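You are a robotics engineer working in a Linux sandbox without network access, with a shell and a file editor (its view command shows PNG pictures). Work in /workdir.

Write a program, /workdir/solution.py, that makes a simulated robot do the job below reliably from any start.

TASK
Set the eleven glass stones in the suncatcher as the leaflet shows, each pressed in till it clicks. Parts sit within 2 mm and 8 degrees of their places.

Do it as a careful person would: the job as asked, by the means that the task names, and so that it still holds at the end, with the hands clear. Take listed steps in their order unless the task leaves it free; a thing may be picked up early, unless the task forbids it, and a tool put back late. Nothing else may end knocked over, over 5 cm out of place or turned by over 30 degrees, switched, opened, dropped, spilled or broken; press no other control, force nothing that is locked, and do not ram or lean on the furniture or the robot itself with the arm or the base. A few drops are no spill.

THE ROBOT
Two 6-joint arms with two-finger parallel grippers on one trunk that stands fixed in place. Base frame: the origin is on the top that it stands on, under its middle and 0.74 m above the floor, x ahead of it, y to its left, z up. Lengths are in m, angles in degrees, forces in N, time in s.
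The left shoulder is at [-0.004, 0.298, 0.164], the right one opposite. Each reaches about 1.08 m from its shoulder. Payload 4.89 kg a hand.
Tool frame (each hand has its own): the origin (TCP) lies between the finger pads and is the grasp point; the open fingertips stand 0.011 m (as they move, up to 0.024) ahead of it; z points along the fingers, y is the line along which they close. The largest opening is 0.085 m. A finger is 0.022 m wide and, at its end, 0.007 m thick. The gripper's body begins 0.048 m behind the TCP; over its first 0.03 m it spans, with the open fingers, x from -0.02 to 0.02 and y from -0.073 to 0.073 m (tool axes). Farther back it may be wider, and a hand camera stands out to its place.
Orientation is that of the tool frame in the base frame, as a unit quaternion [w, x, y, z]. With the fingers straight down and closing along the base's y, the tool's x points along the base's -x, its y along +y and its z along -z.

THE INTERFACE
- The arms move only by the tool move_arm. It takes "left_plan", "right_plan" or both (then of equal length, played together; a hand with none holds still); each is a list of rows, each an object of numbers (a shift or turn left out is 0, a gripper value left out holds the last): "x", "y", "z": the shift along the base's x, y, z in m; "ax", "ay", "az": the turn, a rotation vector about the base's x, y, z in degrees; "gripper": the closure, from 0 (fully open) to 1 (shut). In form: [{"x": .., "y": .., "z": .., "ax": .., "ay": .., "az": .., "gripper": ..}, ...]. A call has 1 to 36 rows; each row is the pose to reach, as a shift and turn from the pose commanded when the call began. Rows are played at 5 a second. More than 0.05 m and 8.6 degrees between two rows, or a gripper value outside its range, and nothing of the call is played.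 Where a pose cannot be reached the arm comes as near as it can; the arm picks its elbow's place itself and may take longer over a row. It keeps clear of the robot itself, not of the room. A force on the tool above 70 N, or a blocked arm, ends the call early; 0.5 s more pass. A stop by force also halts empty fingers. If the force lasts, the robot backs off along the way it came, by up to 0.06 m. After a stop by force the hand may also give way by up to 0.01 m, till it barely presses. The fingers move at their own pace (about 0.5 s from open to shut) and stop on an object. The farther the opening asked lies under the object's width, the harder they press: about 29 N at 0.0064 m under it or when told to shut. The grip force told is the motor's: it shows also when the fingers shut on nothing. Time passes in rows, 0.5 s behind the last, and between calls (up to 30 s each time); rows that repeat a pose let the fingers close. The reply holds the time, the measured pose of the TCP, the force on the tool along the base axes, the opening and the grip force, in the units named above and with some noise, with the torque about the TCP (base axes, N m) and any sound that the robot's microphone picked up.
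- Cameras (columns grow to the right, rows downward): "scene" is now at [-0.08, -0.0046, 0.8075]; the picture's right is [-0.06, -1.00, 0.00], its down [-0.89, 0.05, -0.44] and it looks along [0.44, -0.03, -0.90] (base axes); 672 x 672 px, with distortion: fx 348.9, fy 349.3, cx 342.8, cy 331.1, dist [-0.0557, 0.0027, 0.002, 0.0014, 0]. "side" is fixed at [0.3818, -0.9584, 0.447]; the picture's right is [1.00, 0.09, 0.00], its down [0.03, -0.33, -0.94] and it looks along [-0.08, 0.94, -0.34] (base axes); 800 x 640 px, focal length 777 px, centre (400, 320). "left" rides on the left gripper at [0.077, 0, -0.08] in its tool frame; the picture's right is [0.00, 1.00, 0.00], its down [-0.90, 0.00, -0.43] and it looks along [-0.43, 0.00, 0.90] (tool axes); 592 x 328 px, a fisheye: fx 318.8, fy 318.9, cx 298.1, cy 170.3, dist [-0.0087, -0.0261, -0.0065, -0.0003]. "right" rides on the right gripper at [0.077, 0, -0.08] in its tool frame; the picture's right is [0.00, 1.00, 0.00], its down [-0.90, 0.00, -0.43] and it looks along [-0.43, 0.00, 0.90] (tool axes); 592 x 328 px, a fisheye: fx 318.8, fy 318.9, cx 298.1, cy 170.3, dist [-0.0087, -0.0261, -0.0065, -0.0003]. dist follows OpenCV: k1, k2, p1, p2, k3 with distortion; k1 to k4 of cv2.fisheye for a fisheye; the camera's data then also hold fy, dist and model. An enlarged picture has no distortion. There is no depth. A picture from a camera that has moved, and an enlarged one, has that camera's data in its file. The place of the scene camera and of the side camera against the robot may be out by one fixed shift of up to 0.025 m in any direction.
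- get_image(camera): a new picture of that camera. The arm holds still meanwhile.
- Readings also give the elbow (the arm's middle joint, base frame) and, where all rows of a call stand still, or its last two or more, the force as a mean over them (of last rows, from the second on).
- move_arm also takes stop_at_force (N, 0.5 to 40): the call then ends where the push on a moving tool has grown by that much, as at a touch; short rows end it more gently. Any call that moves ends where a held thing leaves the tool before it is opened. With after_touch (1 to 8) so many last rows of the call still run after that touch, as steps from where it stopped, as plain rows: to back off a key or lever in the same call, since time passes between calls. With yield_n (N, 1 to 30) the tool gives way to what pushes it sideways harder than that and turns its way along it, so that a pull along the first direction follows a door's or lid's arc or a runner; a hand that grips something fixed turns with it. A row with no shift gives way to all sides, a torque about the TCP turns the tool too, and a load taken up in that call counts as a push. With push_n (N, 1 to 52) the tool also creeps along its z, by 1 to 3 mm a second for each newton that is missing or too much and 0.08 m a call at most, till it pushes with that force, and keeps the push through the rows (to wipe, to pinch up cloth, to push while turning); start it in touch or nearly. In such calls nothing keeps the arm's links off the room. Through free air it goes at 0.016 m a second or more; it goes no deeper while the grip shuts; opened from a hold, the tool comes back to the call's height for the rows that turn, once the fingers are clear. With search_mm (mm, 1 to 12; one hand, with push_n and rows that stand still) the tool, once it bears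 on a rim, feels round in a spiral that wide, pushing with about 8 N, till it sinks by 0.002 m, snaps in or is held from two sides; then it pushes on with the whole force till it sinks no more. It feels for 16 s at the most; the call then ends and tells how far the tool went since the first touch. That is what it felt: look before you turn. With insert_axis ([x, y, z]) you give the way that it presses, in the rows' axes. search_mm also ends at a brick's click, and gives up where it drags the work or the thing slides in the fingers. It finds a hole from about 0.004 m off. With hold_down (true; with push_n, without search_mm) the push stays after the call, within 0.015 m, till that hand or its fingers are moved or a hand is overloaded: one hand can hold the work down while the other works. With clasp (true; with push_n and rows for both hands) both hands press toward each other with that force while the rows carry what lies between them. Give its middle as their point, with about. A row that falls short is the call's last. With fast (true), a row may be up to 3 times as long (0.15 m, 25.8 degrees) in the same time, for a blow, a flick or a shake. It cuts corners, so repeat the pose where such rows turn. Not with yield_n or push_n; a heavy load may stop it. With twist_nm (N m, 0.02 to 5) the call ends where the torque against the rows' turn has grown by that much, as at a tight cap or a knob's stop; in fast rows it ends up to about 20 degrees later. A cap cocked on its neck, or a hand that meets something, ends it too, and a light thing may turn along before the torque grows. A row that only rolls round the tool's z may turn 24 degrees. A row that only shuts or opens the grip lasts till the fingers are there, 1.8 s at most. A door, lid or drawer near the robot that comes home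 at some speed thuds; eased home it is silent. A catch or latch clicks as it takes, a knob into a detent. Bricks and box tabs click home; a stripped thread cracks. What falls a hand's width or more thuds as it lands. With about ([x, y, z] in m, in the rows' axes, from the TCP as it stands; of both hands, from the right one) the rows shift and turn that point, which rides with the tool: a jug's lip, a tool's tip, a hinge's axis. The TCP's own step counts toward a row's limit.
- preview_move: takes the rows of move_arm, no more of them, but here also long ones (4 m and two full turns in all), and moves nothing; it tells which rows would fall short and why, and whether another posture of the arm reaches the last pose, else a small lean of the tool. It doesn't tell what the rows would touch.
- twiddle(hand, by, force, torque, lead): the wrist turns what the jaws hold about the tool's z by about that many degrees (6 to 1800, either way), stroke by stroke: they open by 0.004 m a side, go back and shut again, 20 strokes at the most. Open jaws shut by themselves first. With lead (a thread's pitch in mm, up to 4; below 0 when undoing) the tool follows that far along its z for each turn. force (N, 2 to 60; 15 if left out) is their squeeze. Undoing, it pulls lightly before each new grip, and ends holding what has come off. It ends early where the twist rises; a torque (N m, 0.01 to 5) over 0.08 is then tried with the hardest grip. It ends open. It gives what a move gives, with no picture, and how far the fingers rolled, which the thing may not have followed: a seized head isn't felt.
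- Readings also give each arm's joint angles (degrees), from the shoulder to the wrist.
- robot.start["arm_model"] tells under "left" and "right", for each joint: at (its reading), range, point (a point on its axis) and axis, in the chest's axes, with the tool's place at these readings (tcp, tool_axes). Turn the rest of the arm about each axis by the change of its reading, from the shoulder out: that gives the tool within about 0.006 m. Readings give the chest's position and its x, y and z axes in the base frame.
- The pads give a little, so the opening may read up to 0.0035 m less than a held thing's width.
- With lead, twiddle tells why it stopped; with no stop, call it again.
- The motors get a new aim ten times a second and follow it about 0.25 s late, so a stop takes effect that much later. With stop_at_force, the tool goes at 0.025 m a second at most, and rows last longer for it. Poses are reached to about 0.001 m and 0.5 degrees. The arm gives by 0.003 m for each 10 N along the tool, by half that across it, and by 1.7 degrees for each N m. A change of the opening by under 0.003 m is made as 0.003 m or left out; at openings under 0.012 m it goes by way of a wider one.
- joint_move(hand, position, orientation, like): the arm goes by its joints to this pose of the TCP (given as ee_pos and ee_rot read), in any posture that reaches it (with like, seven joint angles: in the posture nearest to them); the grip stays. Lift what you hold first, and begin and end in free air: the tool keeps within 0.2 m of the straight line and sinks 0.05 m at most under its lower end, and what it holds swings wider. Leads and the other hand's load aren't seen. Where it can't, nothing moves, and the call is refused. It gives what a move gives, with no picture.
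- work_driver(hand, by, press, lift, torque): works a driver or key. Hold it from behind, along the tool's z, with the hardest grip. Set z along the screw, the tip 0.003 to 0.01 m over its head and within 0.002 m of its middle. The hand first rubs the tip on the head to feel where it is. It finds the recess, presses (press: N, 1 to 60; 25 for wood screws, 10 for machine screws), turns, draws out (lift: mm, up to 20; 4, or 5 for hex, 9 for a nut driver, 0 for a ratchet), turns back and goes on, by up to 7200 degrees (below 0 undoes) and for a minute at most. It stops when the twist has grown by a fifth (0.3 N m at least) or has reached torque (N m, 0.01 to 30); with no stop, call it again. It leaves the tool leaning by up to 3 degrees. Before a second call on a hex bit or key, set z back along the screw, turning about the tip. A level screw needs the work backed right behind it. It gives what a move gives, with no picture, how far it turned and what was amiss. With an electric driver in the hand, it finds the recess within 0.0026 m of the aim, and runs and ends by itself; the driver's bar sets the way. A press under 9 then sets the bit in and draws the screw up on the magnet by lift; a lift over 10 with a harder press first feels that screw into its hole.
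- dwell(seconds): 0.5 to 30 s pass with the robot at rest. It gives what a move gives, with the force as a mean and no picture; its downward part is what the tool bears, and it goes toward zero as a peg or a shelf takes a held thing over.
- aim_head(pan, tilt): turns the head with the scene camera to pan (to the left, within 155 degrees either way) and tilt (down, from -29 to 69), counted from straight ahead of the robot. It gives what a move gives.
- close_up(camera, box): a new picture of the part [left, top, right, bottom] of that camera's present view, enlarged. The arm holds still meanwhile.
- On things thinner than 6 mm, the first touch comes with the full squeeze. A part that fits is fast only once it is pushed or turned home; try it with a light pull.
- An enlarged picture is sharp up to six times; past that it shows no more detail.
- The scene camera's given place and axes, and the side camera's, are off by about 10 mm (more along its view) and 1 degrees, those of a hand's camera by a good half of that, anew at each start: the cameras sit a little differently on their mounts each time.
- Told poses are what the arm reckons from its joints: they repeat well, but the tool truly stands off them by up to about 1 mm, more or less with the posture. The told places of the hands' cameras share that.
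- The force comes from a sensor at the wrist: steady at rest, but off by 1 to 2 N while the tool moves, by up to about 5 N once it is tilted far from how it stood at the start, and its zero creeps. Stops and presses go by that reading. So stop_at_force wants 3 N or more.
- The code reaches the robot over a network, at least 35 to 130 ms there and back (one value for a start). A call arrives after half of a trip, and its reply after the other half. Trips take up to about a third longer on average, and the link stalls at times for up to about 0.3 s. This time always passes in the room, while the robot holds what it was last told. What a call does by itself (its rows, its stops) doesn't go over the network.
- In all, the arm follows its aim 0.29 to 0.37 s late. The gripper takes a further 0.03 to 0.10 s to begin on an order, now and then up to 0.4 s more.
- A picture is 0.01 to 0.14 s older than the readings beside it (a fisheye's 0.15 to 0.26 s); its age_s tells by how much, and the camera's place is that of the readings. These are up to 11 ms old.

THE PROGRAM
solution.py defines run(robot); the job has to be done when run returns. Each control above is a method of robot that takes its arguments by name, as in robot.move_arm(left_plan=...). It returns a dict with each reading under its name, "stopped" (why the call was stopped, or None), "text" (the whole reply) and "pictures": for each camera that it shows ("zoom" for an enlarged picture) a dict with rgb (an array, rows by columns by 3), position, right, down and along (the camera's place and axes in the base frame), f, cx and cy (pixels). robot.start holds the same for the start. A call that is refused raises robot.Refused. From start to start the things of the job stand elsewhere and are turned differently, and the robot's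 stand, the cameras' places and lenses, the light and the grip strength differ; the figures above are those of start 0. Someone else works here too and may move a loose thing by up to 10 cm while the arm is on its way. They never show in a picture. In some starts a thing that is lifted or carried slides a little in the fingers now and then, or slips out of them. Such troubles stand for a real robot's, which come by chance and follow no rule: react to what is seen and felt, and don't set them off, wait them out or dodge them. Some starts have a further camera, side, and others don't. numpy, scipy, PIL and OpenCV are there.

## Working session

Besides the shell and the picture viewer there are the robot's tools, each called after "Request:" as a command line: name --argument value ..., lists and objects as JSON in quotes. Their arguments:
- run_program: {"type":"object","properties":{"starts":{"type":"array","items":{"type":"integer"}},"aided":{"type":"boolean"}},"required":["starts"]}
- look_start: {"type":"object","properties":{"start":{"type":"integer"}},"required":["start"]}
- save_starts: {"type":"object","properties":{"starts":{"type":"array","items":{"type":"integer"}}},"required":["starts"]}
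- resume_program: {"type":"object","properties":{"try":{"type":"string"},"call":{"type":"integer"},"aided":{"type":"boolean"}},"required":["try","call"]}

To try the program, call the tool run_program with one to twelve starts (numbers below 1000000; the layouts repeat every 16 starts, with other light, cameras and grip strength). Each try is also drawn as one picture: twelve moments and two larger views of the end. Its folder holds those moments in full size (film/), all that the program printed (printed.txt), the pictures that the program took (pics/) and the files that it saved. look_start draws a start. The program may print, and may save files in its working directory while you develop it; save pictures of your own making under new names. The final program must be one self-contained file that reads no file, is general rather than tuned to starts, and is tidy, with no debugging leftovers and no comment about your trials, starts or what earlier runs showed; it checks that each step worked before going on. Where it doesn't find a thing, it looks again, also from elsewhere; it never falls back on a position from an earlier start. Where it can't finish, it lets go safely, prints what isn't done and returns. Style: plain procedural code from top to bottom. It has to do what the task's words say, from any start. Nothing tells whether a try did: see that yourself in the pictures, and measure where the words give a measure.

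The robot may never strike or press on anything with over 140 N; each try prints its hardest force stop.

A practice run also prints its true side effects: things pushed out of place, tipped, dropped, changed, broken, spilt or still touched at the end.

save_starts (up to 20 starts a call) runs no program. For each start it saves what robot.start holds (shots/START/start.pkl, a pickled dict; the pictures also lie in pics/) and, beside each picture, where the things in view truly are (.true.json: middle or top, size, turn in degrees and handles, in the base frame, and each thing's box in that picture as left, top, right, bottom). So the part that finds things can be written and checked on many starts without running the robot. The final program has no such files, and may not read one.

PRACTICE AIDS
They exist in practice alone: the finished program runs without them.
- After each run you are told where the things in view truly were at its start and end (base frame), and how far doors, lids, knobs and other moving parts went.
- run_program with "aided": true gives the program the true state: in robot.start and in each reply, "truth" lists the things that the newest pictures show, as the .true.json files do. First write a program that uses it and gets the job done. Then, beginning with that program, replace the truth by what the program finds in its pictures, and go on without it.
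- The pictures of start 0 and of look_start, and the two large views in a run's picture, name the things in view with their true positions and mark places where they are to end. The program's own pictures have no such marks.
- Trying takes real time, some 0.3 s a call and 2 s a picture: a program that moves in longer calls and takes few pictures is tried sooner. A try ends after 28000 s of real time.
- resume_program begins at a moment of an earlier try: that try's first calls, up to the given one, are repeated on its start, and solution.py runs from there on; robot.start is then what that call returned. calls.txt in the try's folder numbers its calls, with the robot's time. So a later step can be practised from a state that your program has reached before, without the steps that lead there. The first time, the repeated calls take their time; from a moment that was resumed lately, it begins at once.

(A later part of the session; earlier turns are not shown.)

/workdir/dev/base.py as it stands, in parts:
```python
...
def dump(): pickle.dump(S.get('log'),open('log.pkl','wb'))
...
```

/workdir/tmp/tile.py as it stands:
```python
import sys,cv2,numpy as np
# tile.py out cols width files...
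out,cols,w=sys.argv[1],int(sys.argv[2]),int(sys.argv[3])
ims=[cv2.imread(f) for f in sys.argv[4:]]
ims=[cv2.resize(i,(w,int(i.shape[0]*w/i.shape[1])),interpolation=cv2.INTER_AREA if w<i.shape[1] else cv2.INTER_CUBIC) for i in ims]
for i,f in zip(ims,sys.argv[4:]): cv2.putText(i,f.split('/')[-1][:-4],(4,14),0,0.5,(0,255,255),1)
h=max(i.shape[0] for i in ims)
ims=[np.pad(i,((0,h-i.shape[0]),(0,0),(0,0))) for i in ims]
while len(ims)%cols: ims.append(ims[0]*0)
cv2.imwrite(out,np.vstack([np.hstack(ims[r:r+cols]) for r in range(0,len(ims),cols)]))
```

Request:
run_program --starts '[0]' --aided true

```text
start 0: the program ran to its end; ended at 60 s after 59 calls; force stops 0; side effects: none; picture: runs/003_start0/film.png
truly, at the start (base frame, m): suncatcher frame middle [0.311, 0.131, 0.003], turned 33.0 degrees; large round stone middle [0.42, -0.109, 0.014], turned -78.0 degrees; oval stone middle [0.453, -0.303, 0.008], turned -64.0 degrees; oval stone middle [0.263, -0.313, 0.016], turned -162.0 degrees; oval stone middle [0.311, -0.144, 0.016], turned 54.0 degrees; oval stone middle [0.226, -0.086, 0.016], turned -154.0 degrees; oval stone middle [0.353, -0.28, 0.016], turned -140.0 degrees; small round stone middle [0.339, -0.206, 0.016], turned -32.0 degrees; small round stone middle [0.459, -0.209, 0.008], turned 89.0 degrees; small round stone middle [0.365, -0.141, 0.016], turned -168.0 degrees; small round stone middle [0.255, -0.255, 0.016], turned -99.0 degrees; small round stone middle [0.438, -0.177, 0.008], turned 82.0 degrees; leaflet middle [0.578, 0.035, 0.133], turned -92.0 degrees; teal t-shirt middle [0.38, -0.437, 0.032], its own corners (two of the hem, then the upper outer ends) [[0.385, -0.516, 0.001], [0.376, -0.444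, 0.001], [0.478, -0.387, 0.001], [0.303, -0.492, 0.001]], the middle of its top edge [0.402, -0.353, 0.005], 20% lying open; window handle middle [0.729, -0.243, 0.587], turned to 0.0 degrees (shut 0.0, open 90.0)
truly, at the end (base frame, m): suncatcher frame middle [0.311, 0.131, 0.003], turned 33.0 degrees; large round stone middle [0.42, -0.109, 0.014], turned -78.0 degrees; oval stone middle [0.453, -0.303, 0.008], turned -64.0 degrees; oval stone middle [0.263, -0.313, 0.016], turned -162.0 degrees; oval stone middle [0.311, -0.144, 0.016], turned 54.0 degrees; oval stone middle [0.226, -0.086, 0.016], turned -154.0 degrees; oval stone middle [0.353, -0.28, 0.016], turned -140.0 degrees; small round stone middle [0.339, -0.206, 0.016], turned -32.0 degrees; small round stone middle [0.459, -0.209, 0.008], turned 89.0 degrees; small round stone middle [0.365, -0.141, 0.016], turned -168.0 degrees; small round stone middle [0.255, -0.255, 0.016], turned -99.0 degrees; small round stone middle [0.438, -0.177, 0.008], turned 82.0 degrees; white bead board middle [0.319, -0.19, 0.004], turned -90.0 degrees; teal t-shirt middle [0.38, -0.437, 0.032], its own corners (two of the hem, then the upper outer ends) [[0.385, -0.516, 0.001], [0.376, -0.444, 0.001], [0.478, -0.387, 0.001], [0.303, -0.492, 0.001]], the middle of its top edge [0.402, -0.353, 0.005], 20% lying open; leaflet middle [0.578, 0.035, 0.133], turned -92.0 degrees
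truly, parts that move: window handle turns from 0 (shut) to 90 (open) degrees: 0 at the start, 0 to 0 on the way, 0 at the end
2 (592, 592, 3) mount [ 0.077   0.0009 -0.0796] [-0.4309  0.0006  0.9023]
go [0.311  0.1256 0.07  ] err mm [0.1    0.2155 0.1   ] deg [-0.32 -0.   -0.4 ] F [0.0, 0.3, 0.2] w 0.0852 0.0 None  []
zoom [112, 0, 483, 328] 386.7 297.1 308.7 (592, 592, 3) mount [ 0.0758 -0.0002 -0.08  ] [-0.4295  0.0015  0.903 ]
zoom [239, 113, 356, 230] 1575.6 299.0 289.8 (592, 592, 3) mount [ 0.0758 -0.0002 -0.0801] [-0.4295  0.0015  0.903 ]
go [0.3111 0.1258 0.0701] err mm [-0.1 -0.1 -0.1] deg [ 0.08 -0.24  0.3 ] F [1.0, 0.0, 0.4] w 0.0852 0.0 None  []
go [0.3018 0.115  0.12  ] err mm [-0.377  -0.1253 -0.1   ] deg [-0.07  0.35 -0.41] F [-0.1, 0.1, -0.5] w 0.0852 0.1 None  []
zoom [158, 35, 435, 311] 586.1 299.9 289.1 (592, 592, 3) mount [ 0.078  -0.0003 -0.0799] [-0.4315  0.0002  0.9021]
zoom [253, 129, 340, 216] 2140.6 306.8 281.0 (592, 592, 3) mount [ 0.078  -0.0003 -0.0799] [-0.4315  0.0002  0.9021]
go [0.326 0.131 0.05 ] err mm [ 0.0399 -0.4     0.3   ] deg [-0.11  0.11  0.34] F [0.4, -0.1, 0.4] w 0.0852 0.0 None  []
zoom [85, 0, 513, 328] 312.6 293.8 307.5 (592, 592, 3) mount [ 0.0769 -0.001  -0.0799] [-0.4299  0.0009  0.9028]
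zoom [231, 105, 366, 240] 1352.1 294.0 286.1 (592, 592, 3) mount [ 0.0769 -0.001  -0.0798] [-0.4299  0.0009  0.9028]
go [0.3451 0.131  0.1   ] err mm [0.0557 0.3    0.4   ] deg [ 0.11 -0.18 -0.02] F [-1.4, 0.1, 0.3] w 0.0852 0.1 None  []
zoom [147, 20, 446, 319] 527.7 299.7 297.8 (592, 592, 3) mount [ 0.0766 -0.0011 -0.0797] [-0.4311 -0.0005  0.9023]
zoom [250, 122, 344, 217] 1957.2 302.8 300.6 (592, 592, 3) mount [ 0.0766 -0.0011 -0.0797] [-0.431  -0.0005  0.9023]
go [0.311 0.131 0.15 ] err mm [ 0.3 -0.1 -0.4] deg [-0.11 -0.11  0.  ] F [0.8, -0.2, -0.8] w 0.0852 0.1 None  []
grip 0.2 0.0684 0.0 [0.7, 0.1, -0.6]
grip 0.4 0.0511 0.0 [0.6, -0.3, -0.7]
grip 0.5 0.0425 0.1 [0.4, 0.1, -0.7]
zoom [203, 159, 392, 328] 878.7 297.8 64.8 (592, 592, 3) mount [ 0.0769 -0.001  -0.0802] [-0.4295  0.0014  0.9031]
grip 0.6 0.0343 0.2 [0.8, 0.0, -0.9]
grip 0.7 0.0252 0.0 [0.4, 0.3, -0.7]
grip 0.8 0.0173 0.1 [0.6, 0.0, -0.8]
zoom [203, 159, 392, 328] 878.7 297.8 64.8 (592, 592, 3) mount [ 0.0768 -0.001  -0.0802] [-0.4295  0.0013  0.903 ]
grip 0.9 0.0089 0.1 [0.6, 0.3, -0.9]
grip 1.0 0.0 23.0 [0.8, 0.0, -0.7]
zoom [203, 159, 392, 328] 878.7 297.8 64.8 (592, 592, 3) mount [ 0.0769 -0.001  -0.0802] [-0.4295  0.0013  0.9031]
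grip 0 0.0852 0.0 [0.7, 0.0, -0.6]
go [ 0.2  -0.15  0.15] err mm [-0.5  0.4  0.1] deg [ 0.24 -0.08 -0.16] F [0.3, 0.2, -0.7] w 0.0852 0.1 None  []
```

```bash
cd /workdir; R=runs/003_start0; ls $R $R/pics | grep -v json | tr '\n' ' '; head -48 $R/printed.txt | cut -c1-220; P=$R/pics; python3 tmp/tile.py tmp/a.png 5 400 $(ls $P/*zoom.png | head -18) ; python3 tmp/tile.py tmp/b.png 4 500 $(ls $P/*zoom.png | tail -6) $(ls $P/0[1-9]*{scene,side,left}.png $P/00[1-9]*{scene,side}.png 2>/dev/null)
```

```text
runs/003_start0: calls.txt film film.png log.pkl pics printed.txt solution.py  runs/003_start0/pics: 000_left.png 000_right.png 000_scene.png 000_side.png 008_scene.png 009_side.png 011_zoom.png 012_zoom.png 014_zoom.png 015_zoom.png 018_zoom.png 019_zoom.png 021_zoom.png 022_zoom.png 025_zoom.png 026_zoom.png 028_zoom.png 029_zoom.png 033_zoom.png 034_zoom.png 037_zoom.png 038_zoom.png 040_zoom.png 041_zoom.png 047_zoom.png 048_zoom.png 052_zoom.png 053_zoom.png 057_zoom.png 058_zoom.png 062_left.png 063_side.png 065_scene.png 067_scene.png <class 'list'>
go [0.5609 0.0087 0.36  ] err mm [-0.2 -0.4  0. ] deg [0. 0. 0.] F [0.1, 0.5, 0.1] w 0.0852 0.1 None  []
go [ 0.5502 -0.4894  0.36  ] err mm [-0.2 -0.1  0.1] deg [0. 0. 0.] F [0.3, -0.1, -0.1] w 0.0852 0.0 None  []
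go [ 0.3  -0.62  0.36] err mm [0.1 0.2 0.6] deg [0.14 0.08 0.09] F [0.5, 0.1, -0.1] w 0.0852 0.0 None  []
go [ 0.05 -0.8   0.36] err mm [-0.5  0.2 -1. ] deg [-0.34  0.13 -0.34] F [0.9, 0.4, -0.1] w 0.0852 0.0 None  []
go [-0.15 -0.75  0.36] err mm [ 0.1 -0.1  0.5] deg [-0.03 -0.41  0.26] F [0.6, 0.3, -0.3] w 0.0852 0.1 None  []
t: 9.6
left_ee_pos: [0.5607, 0.0086, 0.3601]
left_ee_rot: [0.0, 0.0, 1.0, 0.0]
left_ft_force: [-0.1, 0.3, -0.2]
left_ft_torque: [-0.05, -0.03, -0.01]
left_grip_width: 0.0852
left_grip_force: 0.1
left_joint angles: [27.5, 19.8, 0.0, 64.6, 84.4, 90.0, 27.5]
left_elbow: [0.1848, 0.3471, 0.5641]
right_ee_pos: [-0.1499, -0.7501, 0.3605]
right_ee_rot: [0.002, 0.865, 0.502, 0.003]
right_ft_force: [0.6, 0.3, -0.3]
right_ft_torque: [-0.04, 0.08, -0.02]
right_grip_width: 0.0852
right_grip_force: 0.1
right_joint angles: [-142.7, -16.7, 0.0, 102.0, 84.9, 89.7, -22.9]
right_elbow: [0.1612, -0.352, 0.5711]
right joints allow a turn about the tool's z of: [190.0, -150.0]
chest position: [0.0002, -0.0, 0.1642]
chest axes: [[1.0, -0.0001, 0.0], [0.0001, 1.0, 0.0], [0.0, 0.0, 1.0]]
head pan, tilt: [-3.3, 63.7]
go [0.311 0.131 0.36 ] err mm [-0.1 -0.1  0. ] deg [0. 0. 0.] F [0.6, -0.1, 0.0] w 0.0852 0.0 None  []
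go [0.2544 0.131  0.2   ] err mm [ 0.0244  0.4    -0.1   ] deg [0. 0. 0.] F [0.3, 0.0, 0.1] w 0.0852 0.1 None  []
zoom [199, 73, 396, 270] 892.9 297.8 292.0 (592, 592, 3) mount [ 0.0767 -0.0011 -0.0797] [-0.43    0.0014  0.9028]
zoom [266, 140, 328, 202] 2208.4 303.7 290.9 (592, 592, 3) mount [ 0.0767 -0.0011 -0.0797] [-0.43    0.0014  0.9028]
go [0.2926 0.131  0.12  ] err mm [ 0.346 -0.2    0.5  ] deg [0. 0. 0.] F [0.1, -0.1, 0.4] w 0.0852 0.0 None  []
zoom [160, 33, 436, 309] 590.0 296.1 294.1 (592, 592, 3) mount [ 0.0771 -0.0011 -0.0801] [-0.4295  0.0013  0.903 ]
zoom [254, 127, 342, 215] 2116.7 296.7 291.1 (592, 592, 3) mount [ 0.0771 -0.0011 -0.0801] [-0.4296  0.0013  0.903 ]
go [0.3018 0.147  0.12  ] err mm [ 0.323  -0.2747 -0.1   ] deg [0.06 0.1  0.1 ] F [-0.3, -0.4, -0.2] w 0.0852 0.1 None  []
zoom [159, 33, 436, 310] 586.8 297.4 292.9 (592, 592, 3) mount [ 0.0763 -0.0004 -0.0799] [-0.4296  0.0001  0.9031]
zoom [254, 128, 341, 215] 2140.6 300.1 287.7 (592, 592, 3) mount [ 0.0763 -0.0004 -0.0799] [-0.4296  0.0001  0.9031]
go [0.3202 0.147  0.12  ] err mm [-0.623  -0.1747 -0.1   ] deg [ 0.06 -0.1  -0.16] F [-0.8, -0.3, 0.0] w 0.0852 0.1 None  []
zoom [160, 33, 437, 310] 586.8 294.8 292.8 (592, 592, 3) mount [ 0.0758  0.0007 -0.0799] [-0.43    0.0006  0.9029]
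zoom [254, 128, 342, 215] 2116.7 296.7 287.8 (592, 592, 3) mount [ 0.0758  0.0007 -0.0799] [-0.43    0.0006  0.9029]
go [0.3294 0.131  0.12  ] err mm [ 0.354  0.5   -0.2  ] deg [ 0.23 -0.11  0.34] F [-0.2, 0.1, 0.0] w 0.0852 0.1 None  []
zoom [161, 34, 437, 311] 587.4 293.6 290.3 (592, 592, 3) mount [ 0.077   0.0009 -0.0796] [-0.4309  0.0005  0.9023]
zoom [255, 129, 343, 216] 2113.3 289.6 281.2 (592, 592, 3) mount [ 0.077   0.0009 -0.0796] [-0.4309  0.0006  0.9023]
go [0.311  0.1256 0.07  ] err mm [0.1    0.2155 0.1   ] deg [-0.32 -0.   -0.4 ] F [0.0, 0.3, 0.2] w 0.0852 0.0 None  []
zoom [112, 0, 483, 328] 386.7 297.1 308.7 (592, 592, 3) mount [ 0.0758 -0.0002 -0.08  ] [-0.4295  0.0015  0.903 ]
zoom [239, 113, 356, 230] 1575.6 299.0 289.8 (592, 592, 3) mount [ 0.0758 -0.0002 -0.0801] [-0.4295  0.0015  0.903 ]
go [0.3111 0.1258 0.0701] err mm [-0.1 -0.1 -0.1] deg [ 0.08 -0.24  0.3 ] F [1.0, 0.0, 0.4] w 0.0852 0.0 None  []
go [0.3018 0.115  0.12  ] err mm [-0.377  -0.1253 -0.1   ] deg [-0.07  0.35 -0.41] F [-0.1, 0.1, -0.5] w 0.0852 0.1 None  []
```

View /workdir/tmp/a.png

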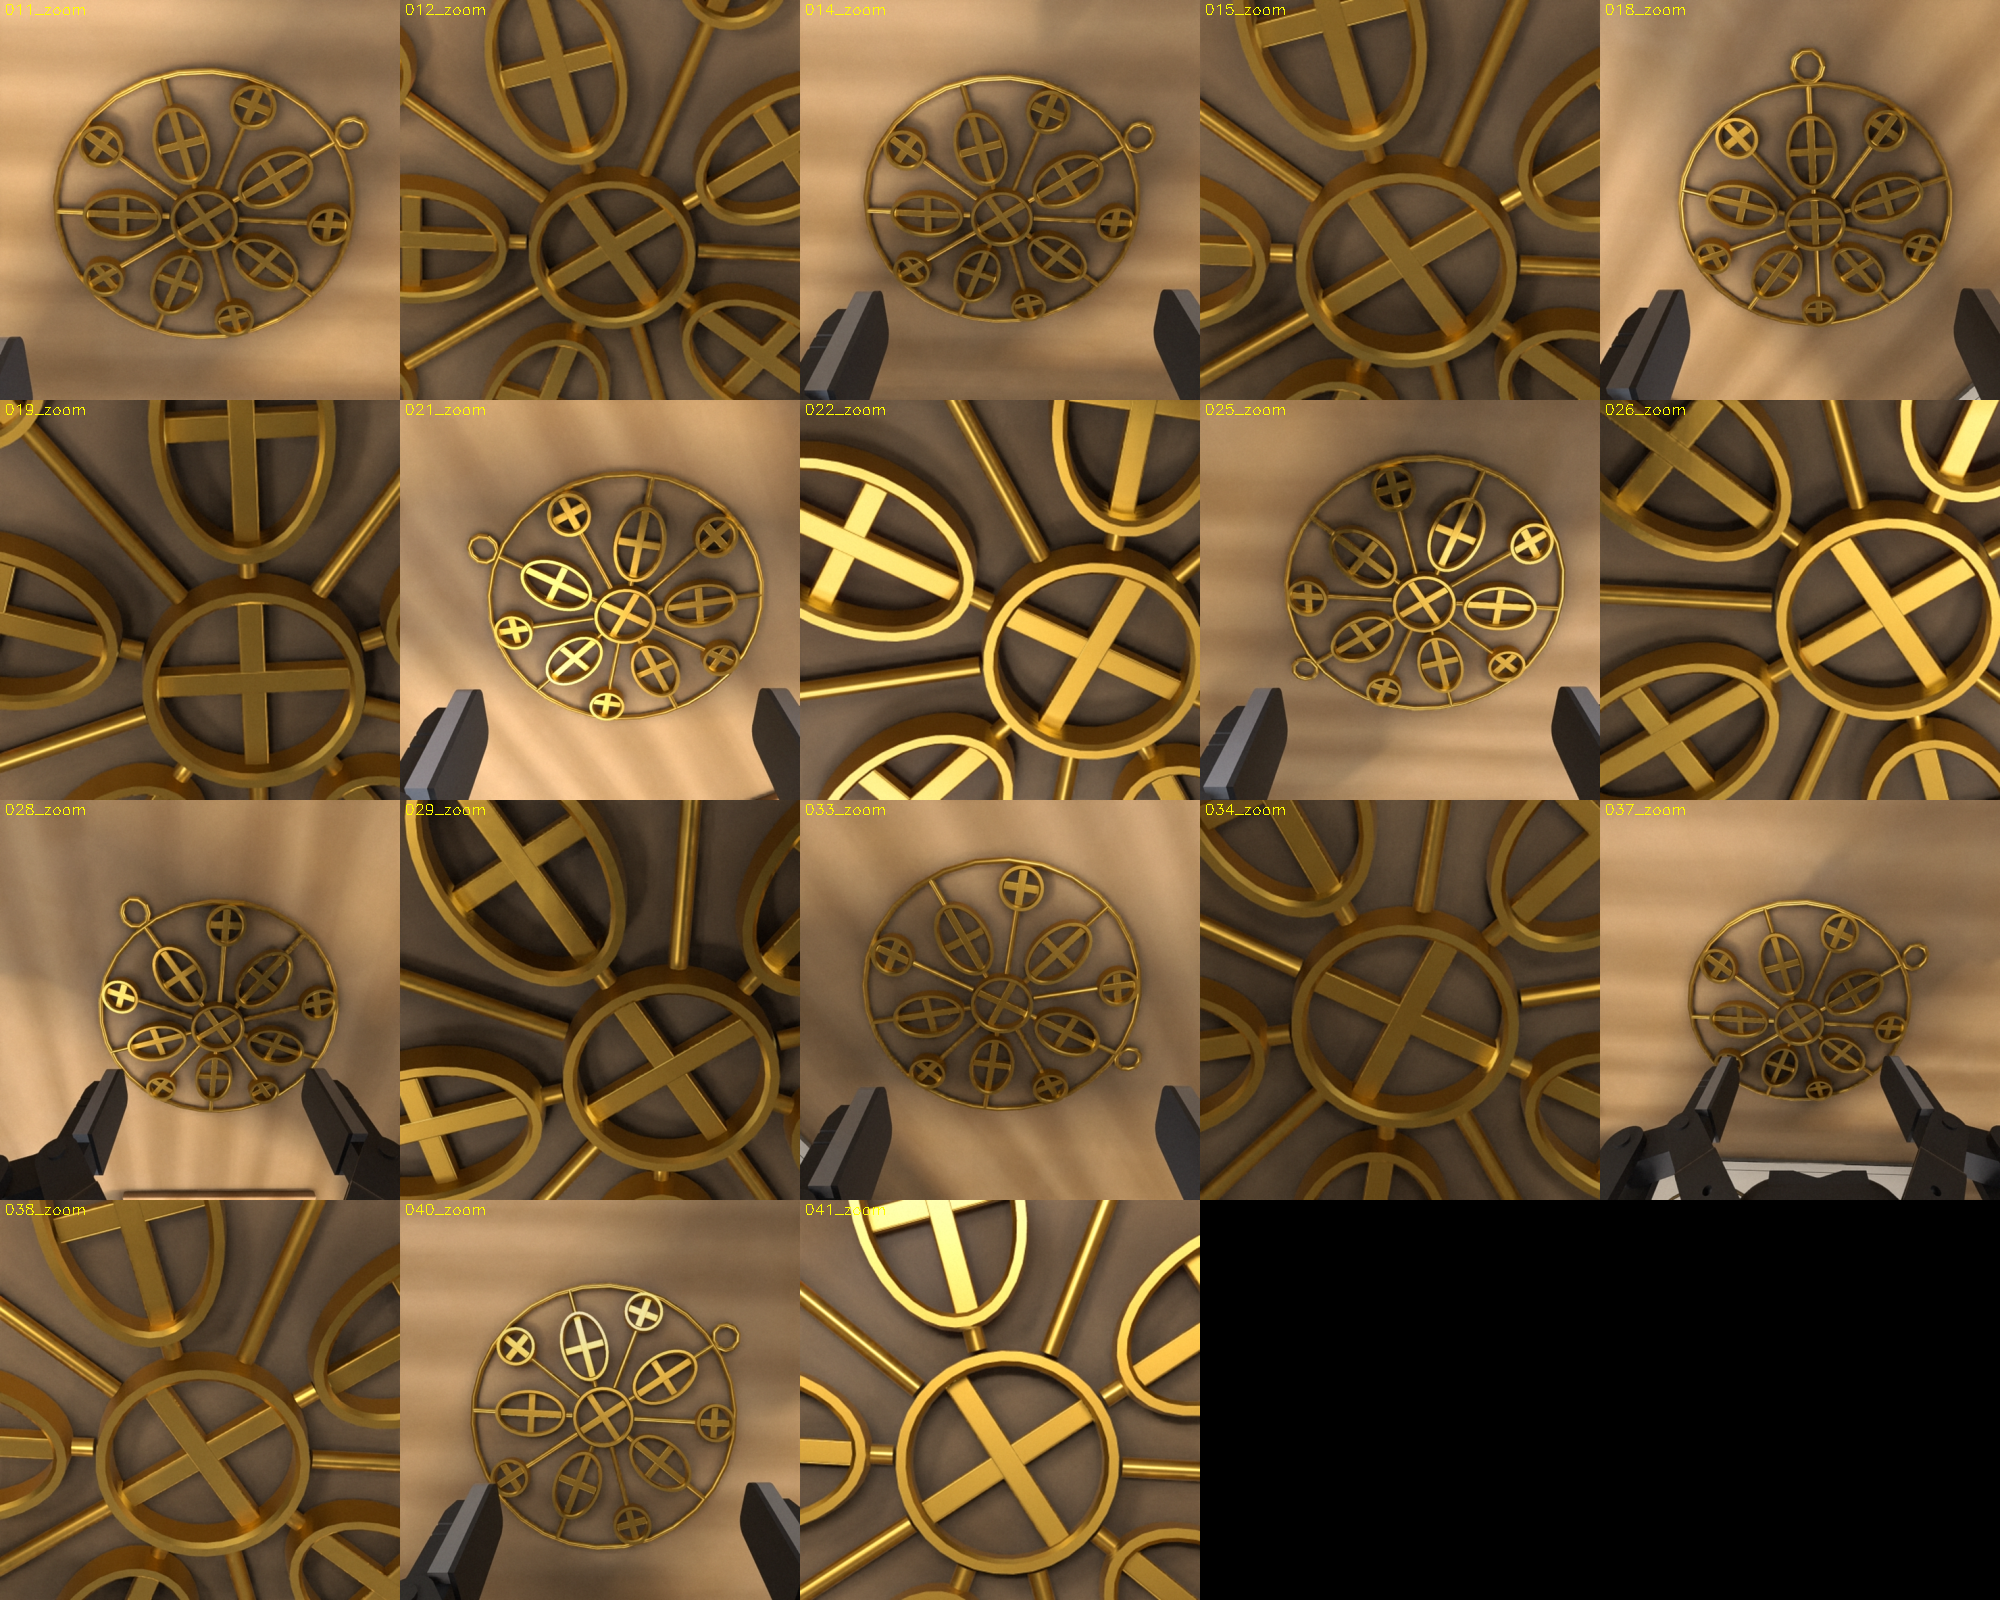

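View /workdir/tmp/b.png

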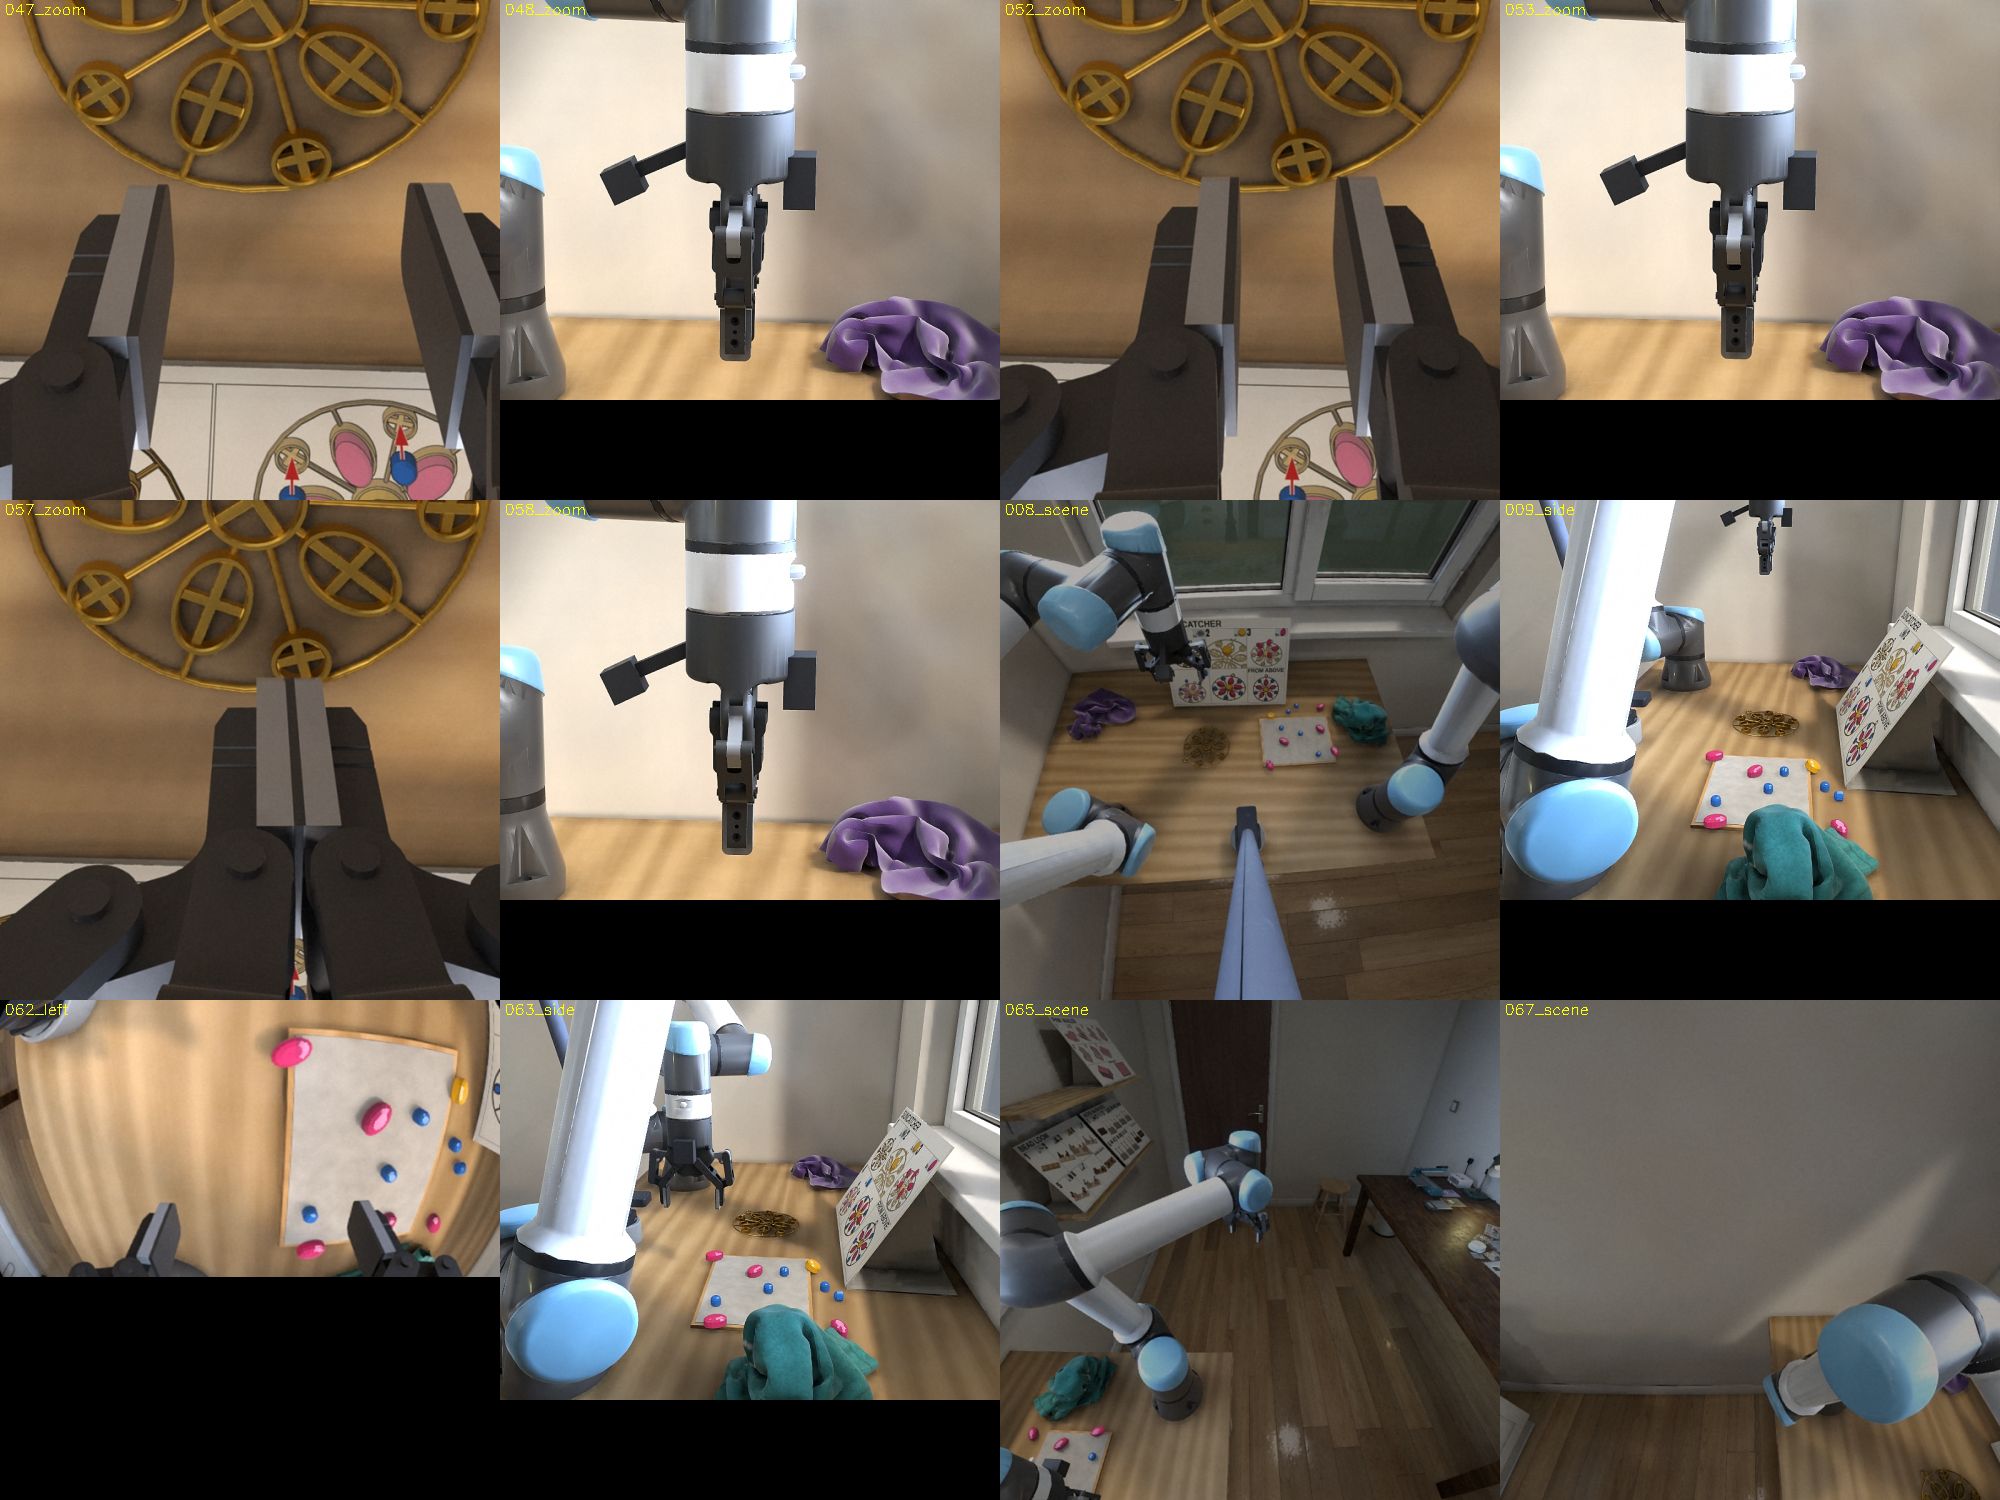

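```bash
cd /workdir; cat > tmp/rect.py <<'E'
import pickle,numpy as np,cv2
L=pickle.load(open('runs/003_start0/log.pkl','rb'))
def proj(p,P):
    d=P-p['position']; z=d@p['along']; return np.stack([p['cx']+p['f']*(d@p['right'])/z,p['cy']+p['f']*(d@p['down'])/z],-1)
p=L[16]['pic']; 
im=cv2.resize(p['rgb'][100:540,90:530],None,fx=2,fy=2,interpolation=cv2.INTER_CUBIC)
def feat(rgb):
    l=np.log(rgb.astype(np.float32)+6); return (l[...,1]-l[...,2])-1.3*(l[...,0]-l[...,1])
fs=[np.clip(feat(L[i]['pic']['rgb'])*250+60,0,255).astype(np.uint8) for i in (16,2,7,15)]
F=cv2.resize(np.vstack([np.hstack(fs[:2]),np.hstack(fs[2:])]),(880,880))
cv2.imwrite('tmp/a.png',np.hstack([im[...,::-1],cv2.cvtColor(F,cv2.COLOR_GRAY2BGR)]))
print(p['f'],p['position'],p['along'],L[17]['pic']['f'])
im=cv2.resize(L[15]['pic']['rgb'][150:560,100:510],None,fx=2,fy=2,interpolation=cv2.INTER_CUBIC)
im2=cv2.resize(L[17]['pic']['rgb'][150:560,100:510],None,fx=2,fy=2,interpolation=cv2.INTER_CUBIC)
cv2.imwrite('tmp/b.png',np.hstack([im,im2])[...,::-1])
E
python3 tmp/rect.py
```

```text
527.7 [0.3091 0.13   0.2049] [ 0.0125  0.0014 -0.9999] 1957.2
```

View /workdir/tmp/a.png

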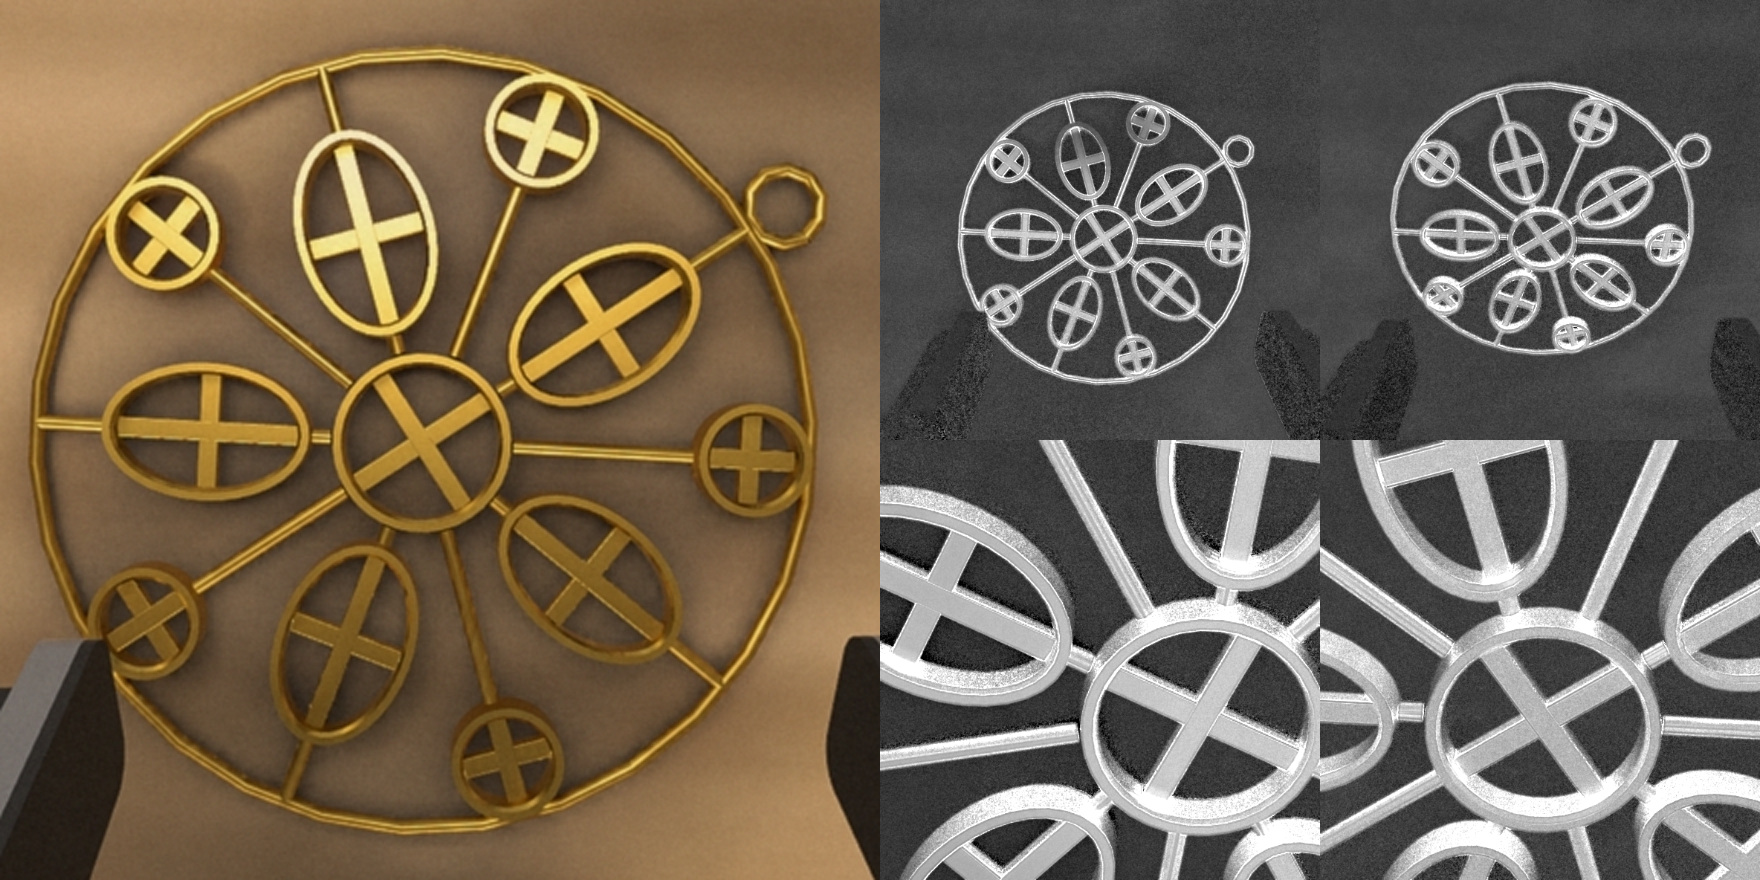

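View /workdir/tmp/b.png

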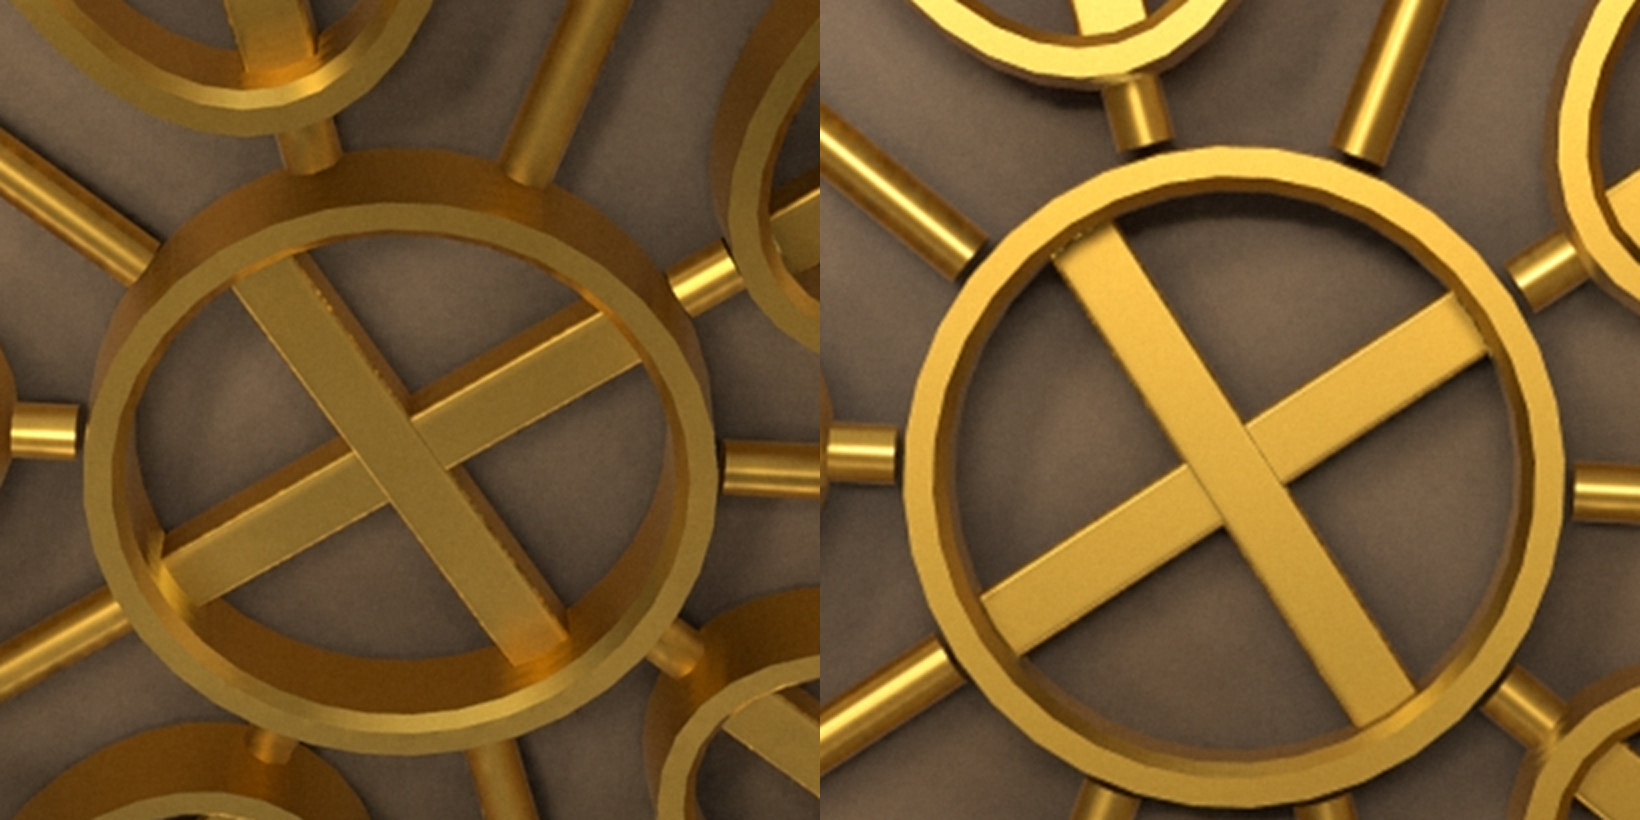

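```bash
cd /workdir; cat > tmp/ffit.py <<'E'
import pickle,numpy as np,cv2,sys
from scipy.spatial.transform import Rotation as Ro
from scipy.optimize import least_squares
from scipy.ndimage import map_coordinates
np.set_printoptions(precision=3,suppress=True,linewidth=200)
L=pickle.load(open('runs/003_start0/log.pkl','rb'))[:18]
def feat(rgb):
    l=np.log(cv2.GaussianBlur(rgb.astype(np.float32),(0,0),0.6)+6); return (l[...,1]-l[...,2])-1.3*(l[...,0]-l[...,1])
def rot(a): return np.array([[np.cos(a),-np.sin(a)],[np.sin(a),np.cos(a)]])
names='Rco Rci do ao bo ai bi ds Rso Rsi H Hi w t rs RR rr'.split()
g0=np.array([17.6,15.3,40,20.6,13.6,18.3,11.3,66.5,11.1,8.8,7,6,2,1.5,1.3,77.5,1.5])
def model(g):
    Rco,Rci,do,ao,bo,ai,bi,ds,Rso,Rsi,H,Hi,w,t,rs,RR,rr=g/1000
    B=[(0,0,Rco,Rco,Rci,Rci)]+[(do,k*72,ao,bo,ai,bi) for k in range(5)]+[(ds,k*72+36,Rso,Rso,Rsi,Rsi) for k in range(5)]
    E=[]
    def add(P,N,R,c,z0,z1,r): 
        P=(P+c)@R.T; N=N@R.T; N/=np.linalg.norm(N,axis=1)[:,None]; E.append(np.c_[P,N,np.tile([z0,z1,r],(len(P),1))])
    for i,(d,an,a,b,a2,b2) in enumerate(B):
        R=rot(np.radians(an)); c=np.array([d,0]); th=np.linspace(0,2*np.pi,48,endpoint=False); cs=np.c_[np.cos(th),np.sin(th)]
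        add(cs*[a,b],cs*[b,a],R,c,0,H,0); add(cs*[a2,b2],-cs*[b2,a2],R,c,0,Hi,0)
        s=np.r_[np.linspace(-.9,-.35,4),np.linspace(.35,.9,4)]; o=np.ones_like(s)
        for sg in (-1,1):
            add(np.c_[s*a2,o*sg*w],np.c_[0*o,o*sg],R,c,0,t,0); add(np.c_[o*sg*w,s*b2],np.c_[o*sg,0*o],R,c,0,t,0)
            if i>5: s2=np.linspace(.021,.052,10)
            elif i: s2=np.linspace(.063,.074,4)
            else: continue
            add(np.c_[s2,0*s2],np.c_[0*s2,0*s2+sg],R,0*c,rs,rs,rs)
    th=np.linspace(0,2*np.pi,130,endpoint=False); cs=np.c_[np.cos(th),np.sin(th)]
    for sg in (-1,1): add(cs*RR,cs*sg,np.eye(2),0,rr,rr,rr)
    def hm(x,y):
        h=np.where(abs(np.hypot(x,y)-RR)<rr*.9,2*rr*.8,-1.)
        for i,(d,an,a,b,a2,b2) in enumerate(B):
            c,s=np.cos(np.radians(an)),np.sin(np.radians(an)); u=c*x+s*y-d; v=-s*x+c*y
            if i: h=np.where((abs(v)<rs*.9)&(u+d>0)&(u+d<RR)&(np.hypot(x,y)>Rco)&((u/a)**2+(v/b)**2>1),np.maximum(h,1.6*rs),h)
            ins=(u/a2)**2+(v/b2)**2<1
            h=np.where(((u/a)**2+(v/b)**2<1)&~ins,H,h); h=np.where(ins&((abs(u)<w)|(abs(v)<w)),t,h)
        return h
    return np.vstack(E),hm
def sil(E,C):
    P=np.c_[E[:,:2],E[:,4]]; N=np.c_[E[:,2:4],0*E[:,0]]; V=C-P
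    face=(V*N).sum(1)>0; P[:,2]=np.where(face,E[:,4],E[:,5])
    T=np.cross([0,0,1],N); M=np.cross(T,V); M/=np.linalg.norm(M,axis=1)[:,None]
    return P+M*E[:,6:7],M
MR=np.array([[0,-0.9025,-0.4307],[1,0,0],[0,-0.4307,0.9025]]); 
def cam(p,x,fr):
    R=np.c_[p['right'],p['down'],p['along']]; u,_,vt=np.linalg.svd(R); R=u@vt
    C=p['position']+R@MR.T@x[:3]/1000; R=R@Ro.from_rotvec(np.radians(x[3:6])).as_matrix()
    F=Ro.from_euler('z',fr[3],degrees=True).as_matrix()
    return F.T@(C-fr[:3]/1000),F.T@R
def proj(p,C,R,P):
    d=(P-C)@R; return d[:,:2]/d[:,2:]*p['f']*(1+X[10]/100)+[p['cx']+OFF,p['cy']+OFF]
OFF=-0.5
X=np.r_[np.zeros(6),311+8*np.sin(np.radians(33)),131-8*np.cos(np.radians(33)),0,123,0,g0]
fs=[feat(l['pic']['rgb']) for l in L]; 
def match(i,E,hm,C,R,rng):
    p=L[i]['pic']; P,M=sil(E,C); u=proj(p,C,R,P); Q=P+M*.0007
    ok=np.ones(len(P),bool)
    for z in np.linspace(0,.007,8):
        q=Q+(C-Q)*((z-Q[:,2])/(C[2]-Q[:,2]))[:,None]; ok&=hm(q[:,0],q[:,1])<z
    n=proj(p,C,R,Q)-u; sc=np.linalg.norm(n,axis=1)/.7; n/=np.linalg.norm(n,axis=1)[:,None]
    s=np.linspace(-rng,rng,41); pts=u[:,None]+n[:,None]*(s[None]*sc[:,None])[...,None]
    v=map_coordinates(fs[i],[pts[...,1],pts[...,0]],order=1,cval=np.nan)-np.median(fs[i][fs[i]<np.percentile(fs[i],50)])-.2
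    cr=(v[:,:-1]>0)&(v[:,1:]<=0); cost=np.where(cr,abs(s[:-1]),99); k=cost.argmin(1); a=np.arange(len(k))
    ok&=cr[a,k]; off=s[k]+(s[1]-s[0])*v[a,k]/(v[a,k]-v[a,k+1]+1e-9)
    return np.where(ok)[0],(u+n*(off*sc)[:,None])[ok],n[ok],sc[ok]
def solve(idx,free,rng,its=1):
    global X
    for _ in range(its):
        E,hm=model(X[11:]); ms=[match(i,E,hm,*cam(L[i]['pic'],X,X[6:10]),rng) for i in idx]
        def res(y,split=False):
            X[free]=y; E,_=model(X[11:]); o=[]
            for i,(k,u,n,sc) in zip(idx,ms):
                C,R=cam(L[i]['pic'],X,X[6:10]); o.append(((proj(L[i]['pic'],C,R,sil(E[k],C)[0])-u)*n).sum(1)/sc)
            return o if split else np.concatenate(o+[X[:3]/30,X[3:6]/3])
        r=least_squares(res,X[free].copy(),loss='soft_l1',f_scale=rng/8,diff_step=None,x_scale=1,max_nfev=8)
        o=res(r.x,True)
    print(rng,X[:11],'med',[round(float(np.median(abs(a))),2) for a in o])
def show(i):
    p=L[i]['pic']; E,hm=model(X[11:]); C,R=cam(p,X,X[6:10]); k,u,n,sc=match(i,E,hm,C,R,1); im=cv2.resize(p['rgb'],None,fx=1.5,fy=1.5)
    for q in proj(p,C,R,sil(E[k],C)[0]): cv2.circle(im,tuple(np.int32((q+.5)*1.5*16-8)),16,(0,255,255),-1,cv2.LINE_AA,4)
    return im
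if __name__=='__main__':
    wide=list(range(0,18,2))
    # coarse: translation search for the camera offset
    E,hm=model(X[11:]); best=[]
    bl=[cv2.GaussianBlur(np.clip(f,0,.5),(0,0),3) for f in fs]
    gx,gy=np.meshgrid(*[np.arange(-.08,.08,.002)]*2); hh=hm(gx,gy); P=np.c_[gx[hh>0],gy[hh>0],hh[hh>0]*.6]
    def sc(y):
        X[:10]=y; t=0
        for i in wide:
            u=proj(L[i]['pic'],*cam(L[i]['pic'],X,X[6:10]),P); t+=map_coordinates(bl[i],[u[:,1],u[:,0]],order=1).mean()
        return -t+((y[:3]/30)**2).sum()*.1+((y[3:6]/3)**2).sum()*.1+y[8]**2*.01
    from scipy.optimize import minimize
    x0=X[:10].copy(); rs=[minimize(sc,x0+np.r_[a,b,c,np.zeros(7)],method='BFGS',options=dict(eps=.05,maxiter=30)) for a in(-5,5) for b in(-5,5) for c in (0,)]
    print([r.fun for r in rs]); X[:10]=min(rs,key=lambda r:r.fun).x; print(X[:10])
    pose=[0,1,2,3,4,5,6,7,9]
    solve(wide,pose,3,2); solve(wide,pose+list(range(11,len(X))),2,2); 
    solve(range(18),pose+[8]+list(range(11,len(X))),1,3)
    print(dict(zip(names,X[11:].round(2).tolist())))
    pickle.dump(X,open('tmp/X.pkl','wb'))
    cv2.imwrite('tmp/a.png',np.hstack([show(2),show(13)])[...,::-1])
E
time python3 tmp/ffit.py
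```

```text
[np.float64(-3.326827858805636), np.float64(-3.290262210799338), np.float64(-3.3271568267012377), np.float64(-3.306140565321572)]
[  9.768  -3.674  -3.693  -0.37   -0.953   0.099 315.431 123.608  -0.409 123.14 ]
3 [  8.409  -4.441  -4.727   0.114  -0.753   0.807 315.383 123.544  -0.409 122.263   0.   ] med [0.46, 0.52, 0.48, 0.52, 0.51, 0.58, 0.49, 0.58, 0.53]
2 [  9.029  -4.503  -5.958   0.091  -0.743   0.77  315.419 123.533  -0.409 122.309   0.   ] med [0.14, 0.16, 0.2, 0.18, 0.15, 0.18, 0.14, 0.17, 0.23]
1 [  9.055  -4.524  -6.72    0.085  -0.736   0.701 315.443 123.547   0.362 122.369   0.   ] med [0.13, 0.14, 0.15, 0.2, 0.18, 0.25, 0.19, 0.18, 0.16, 0.16, 0.17, 0.16, 0.14, 0.18, 0.16, 0.22, 0.2, 0.12]
{'Rco': 17.83, 'Rci': 15.39, 'do': 42.91, 'ao': 20.73, 'bo': 13.74, 'ai': 18.28, 'bi': 11.4, 'ds': 65.89, 'Rso': 11.23, 'Rsi': 8.76, 'H': 6.49, 'Hi': 6.18, 'w': 2.08, 't': 3.42, 'rs': 1.6, 'RR': 78.02, 'rr': 1.57}
real	0m10.231s
user	0m12.384s
sys	0m0.269s
```

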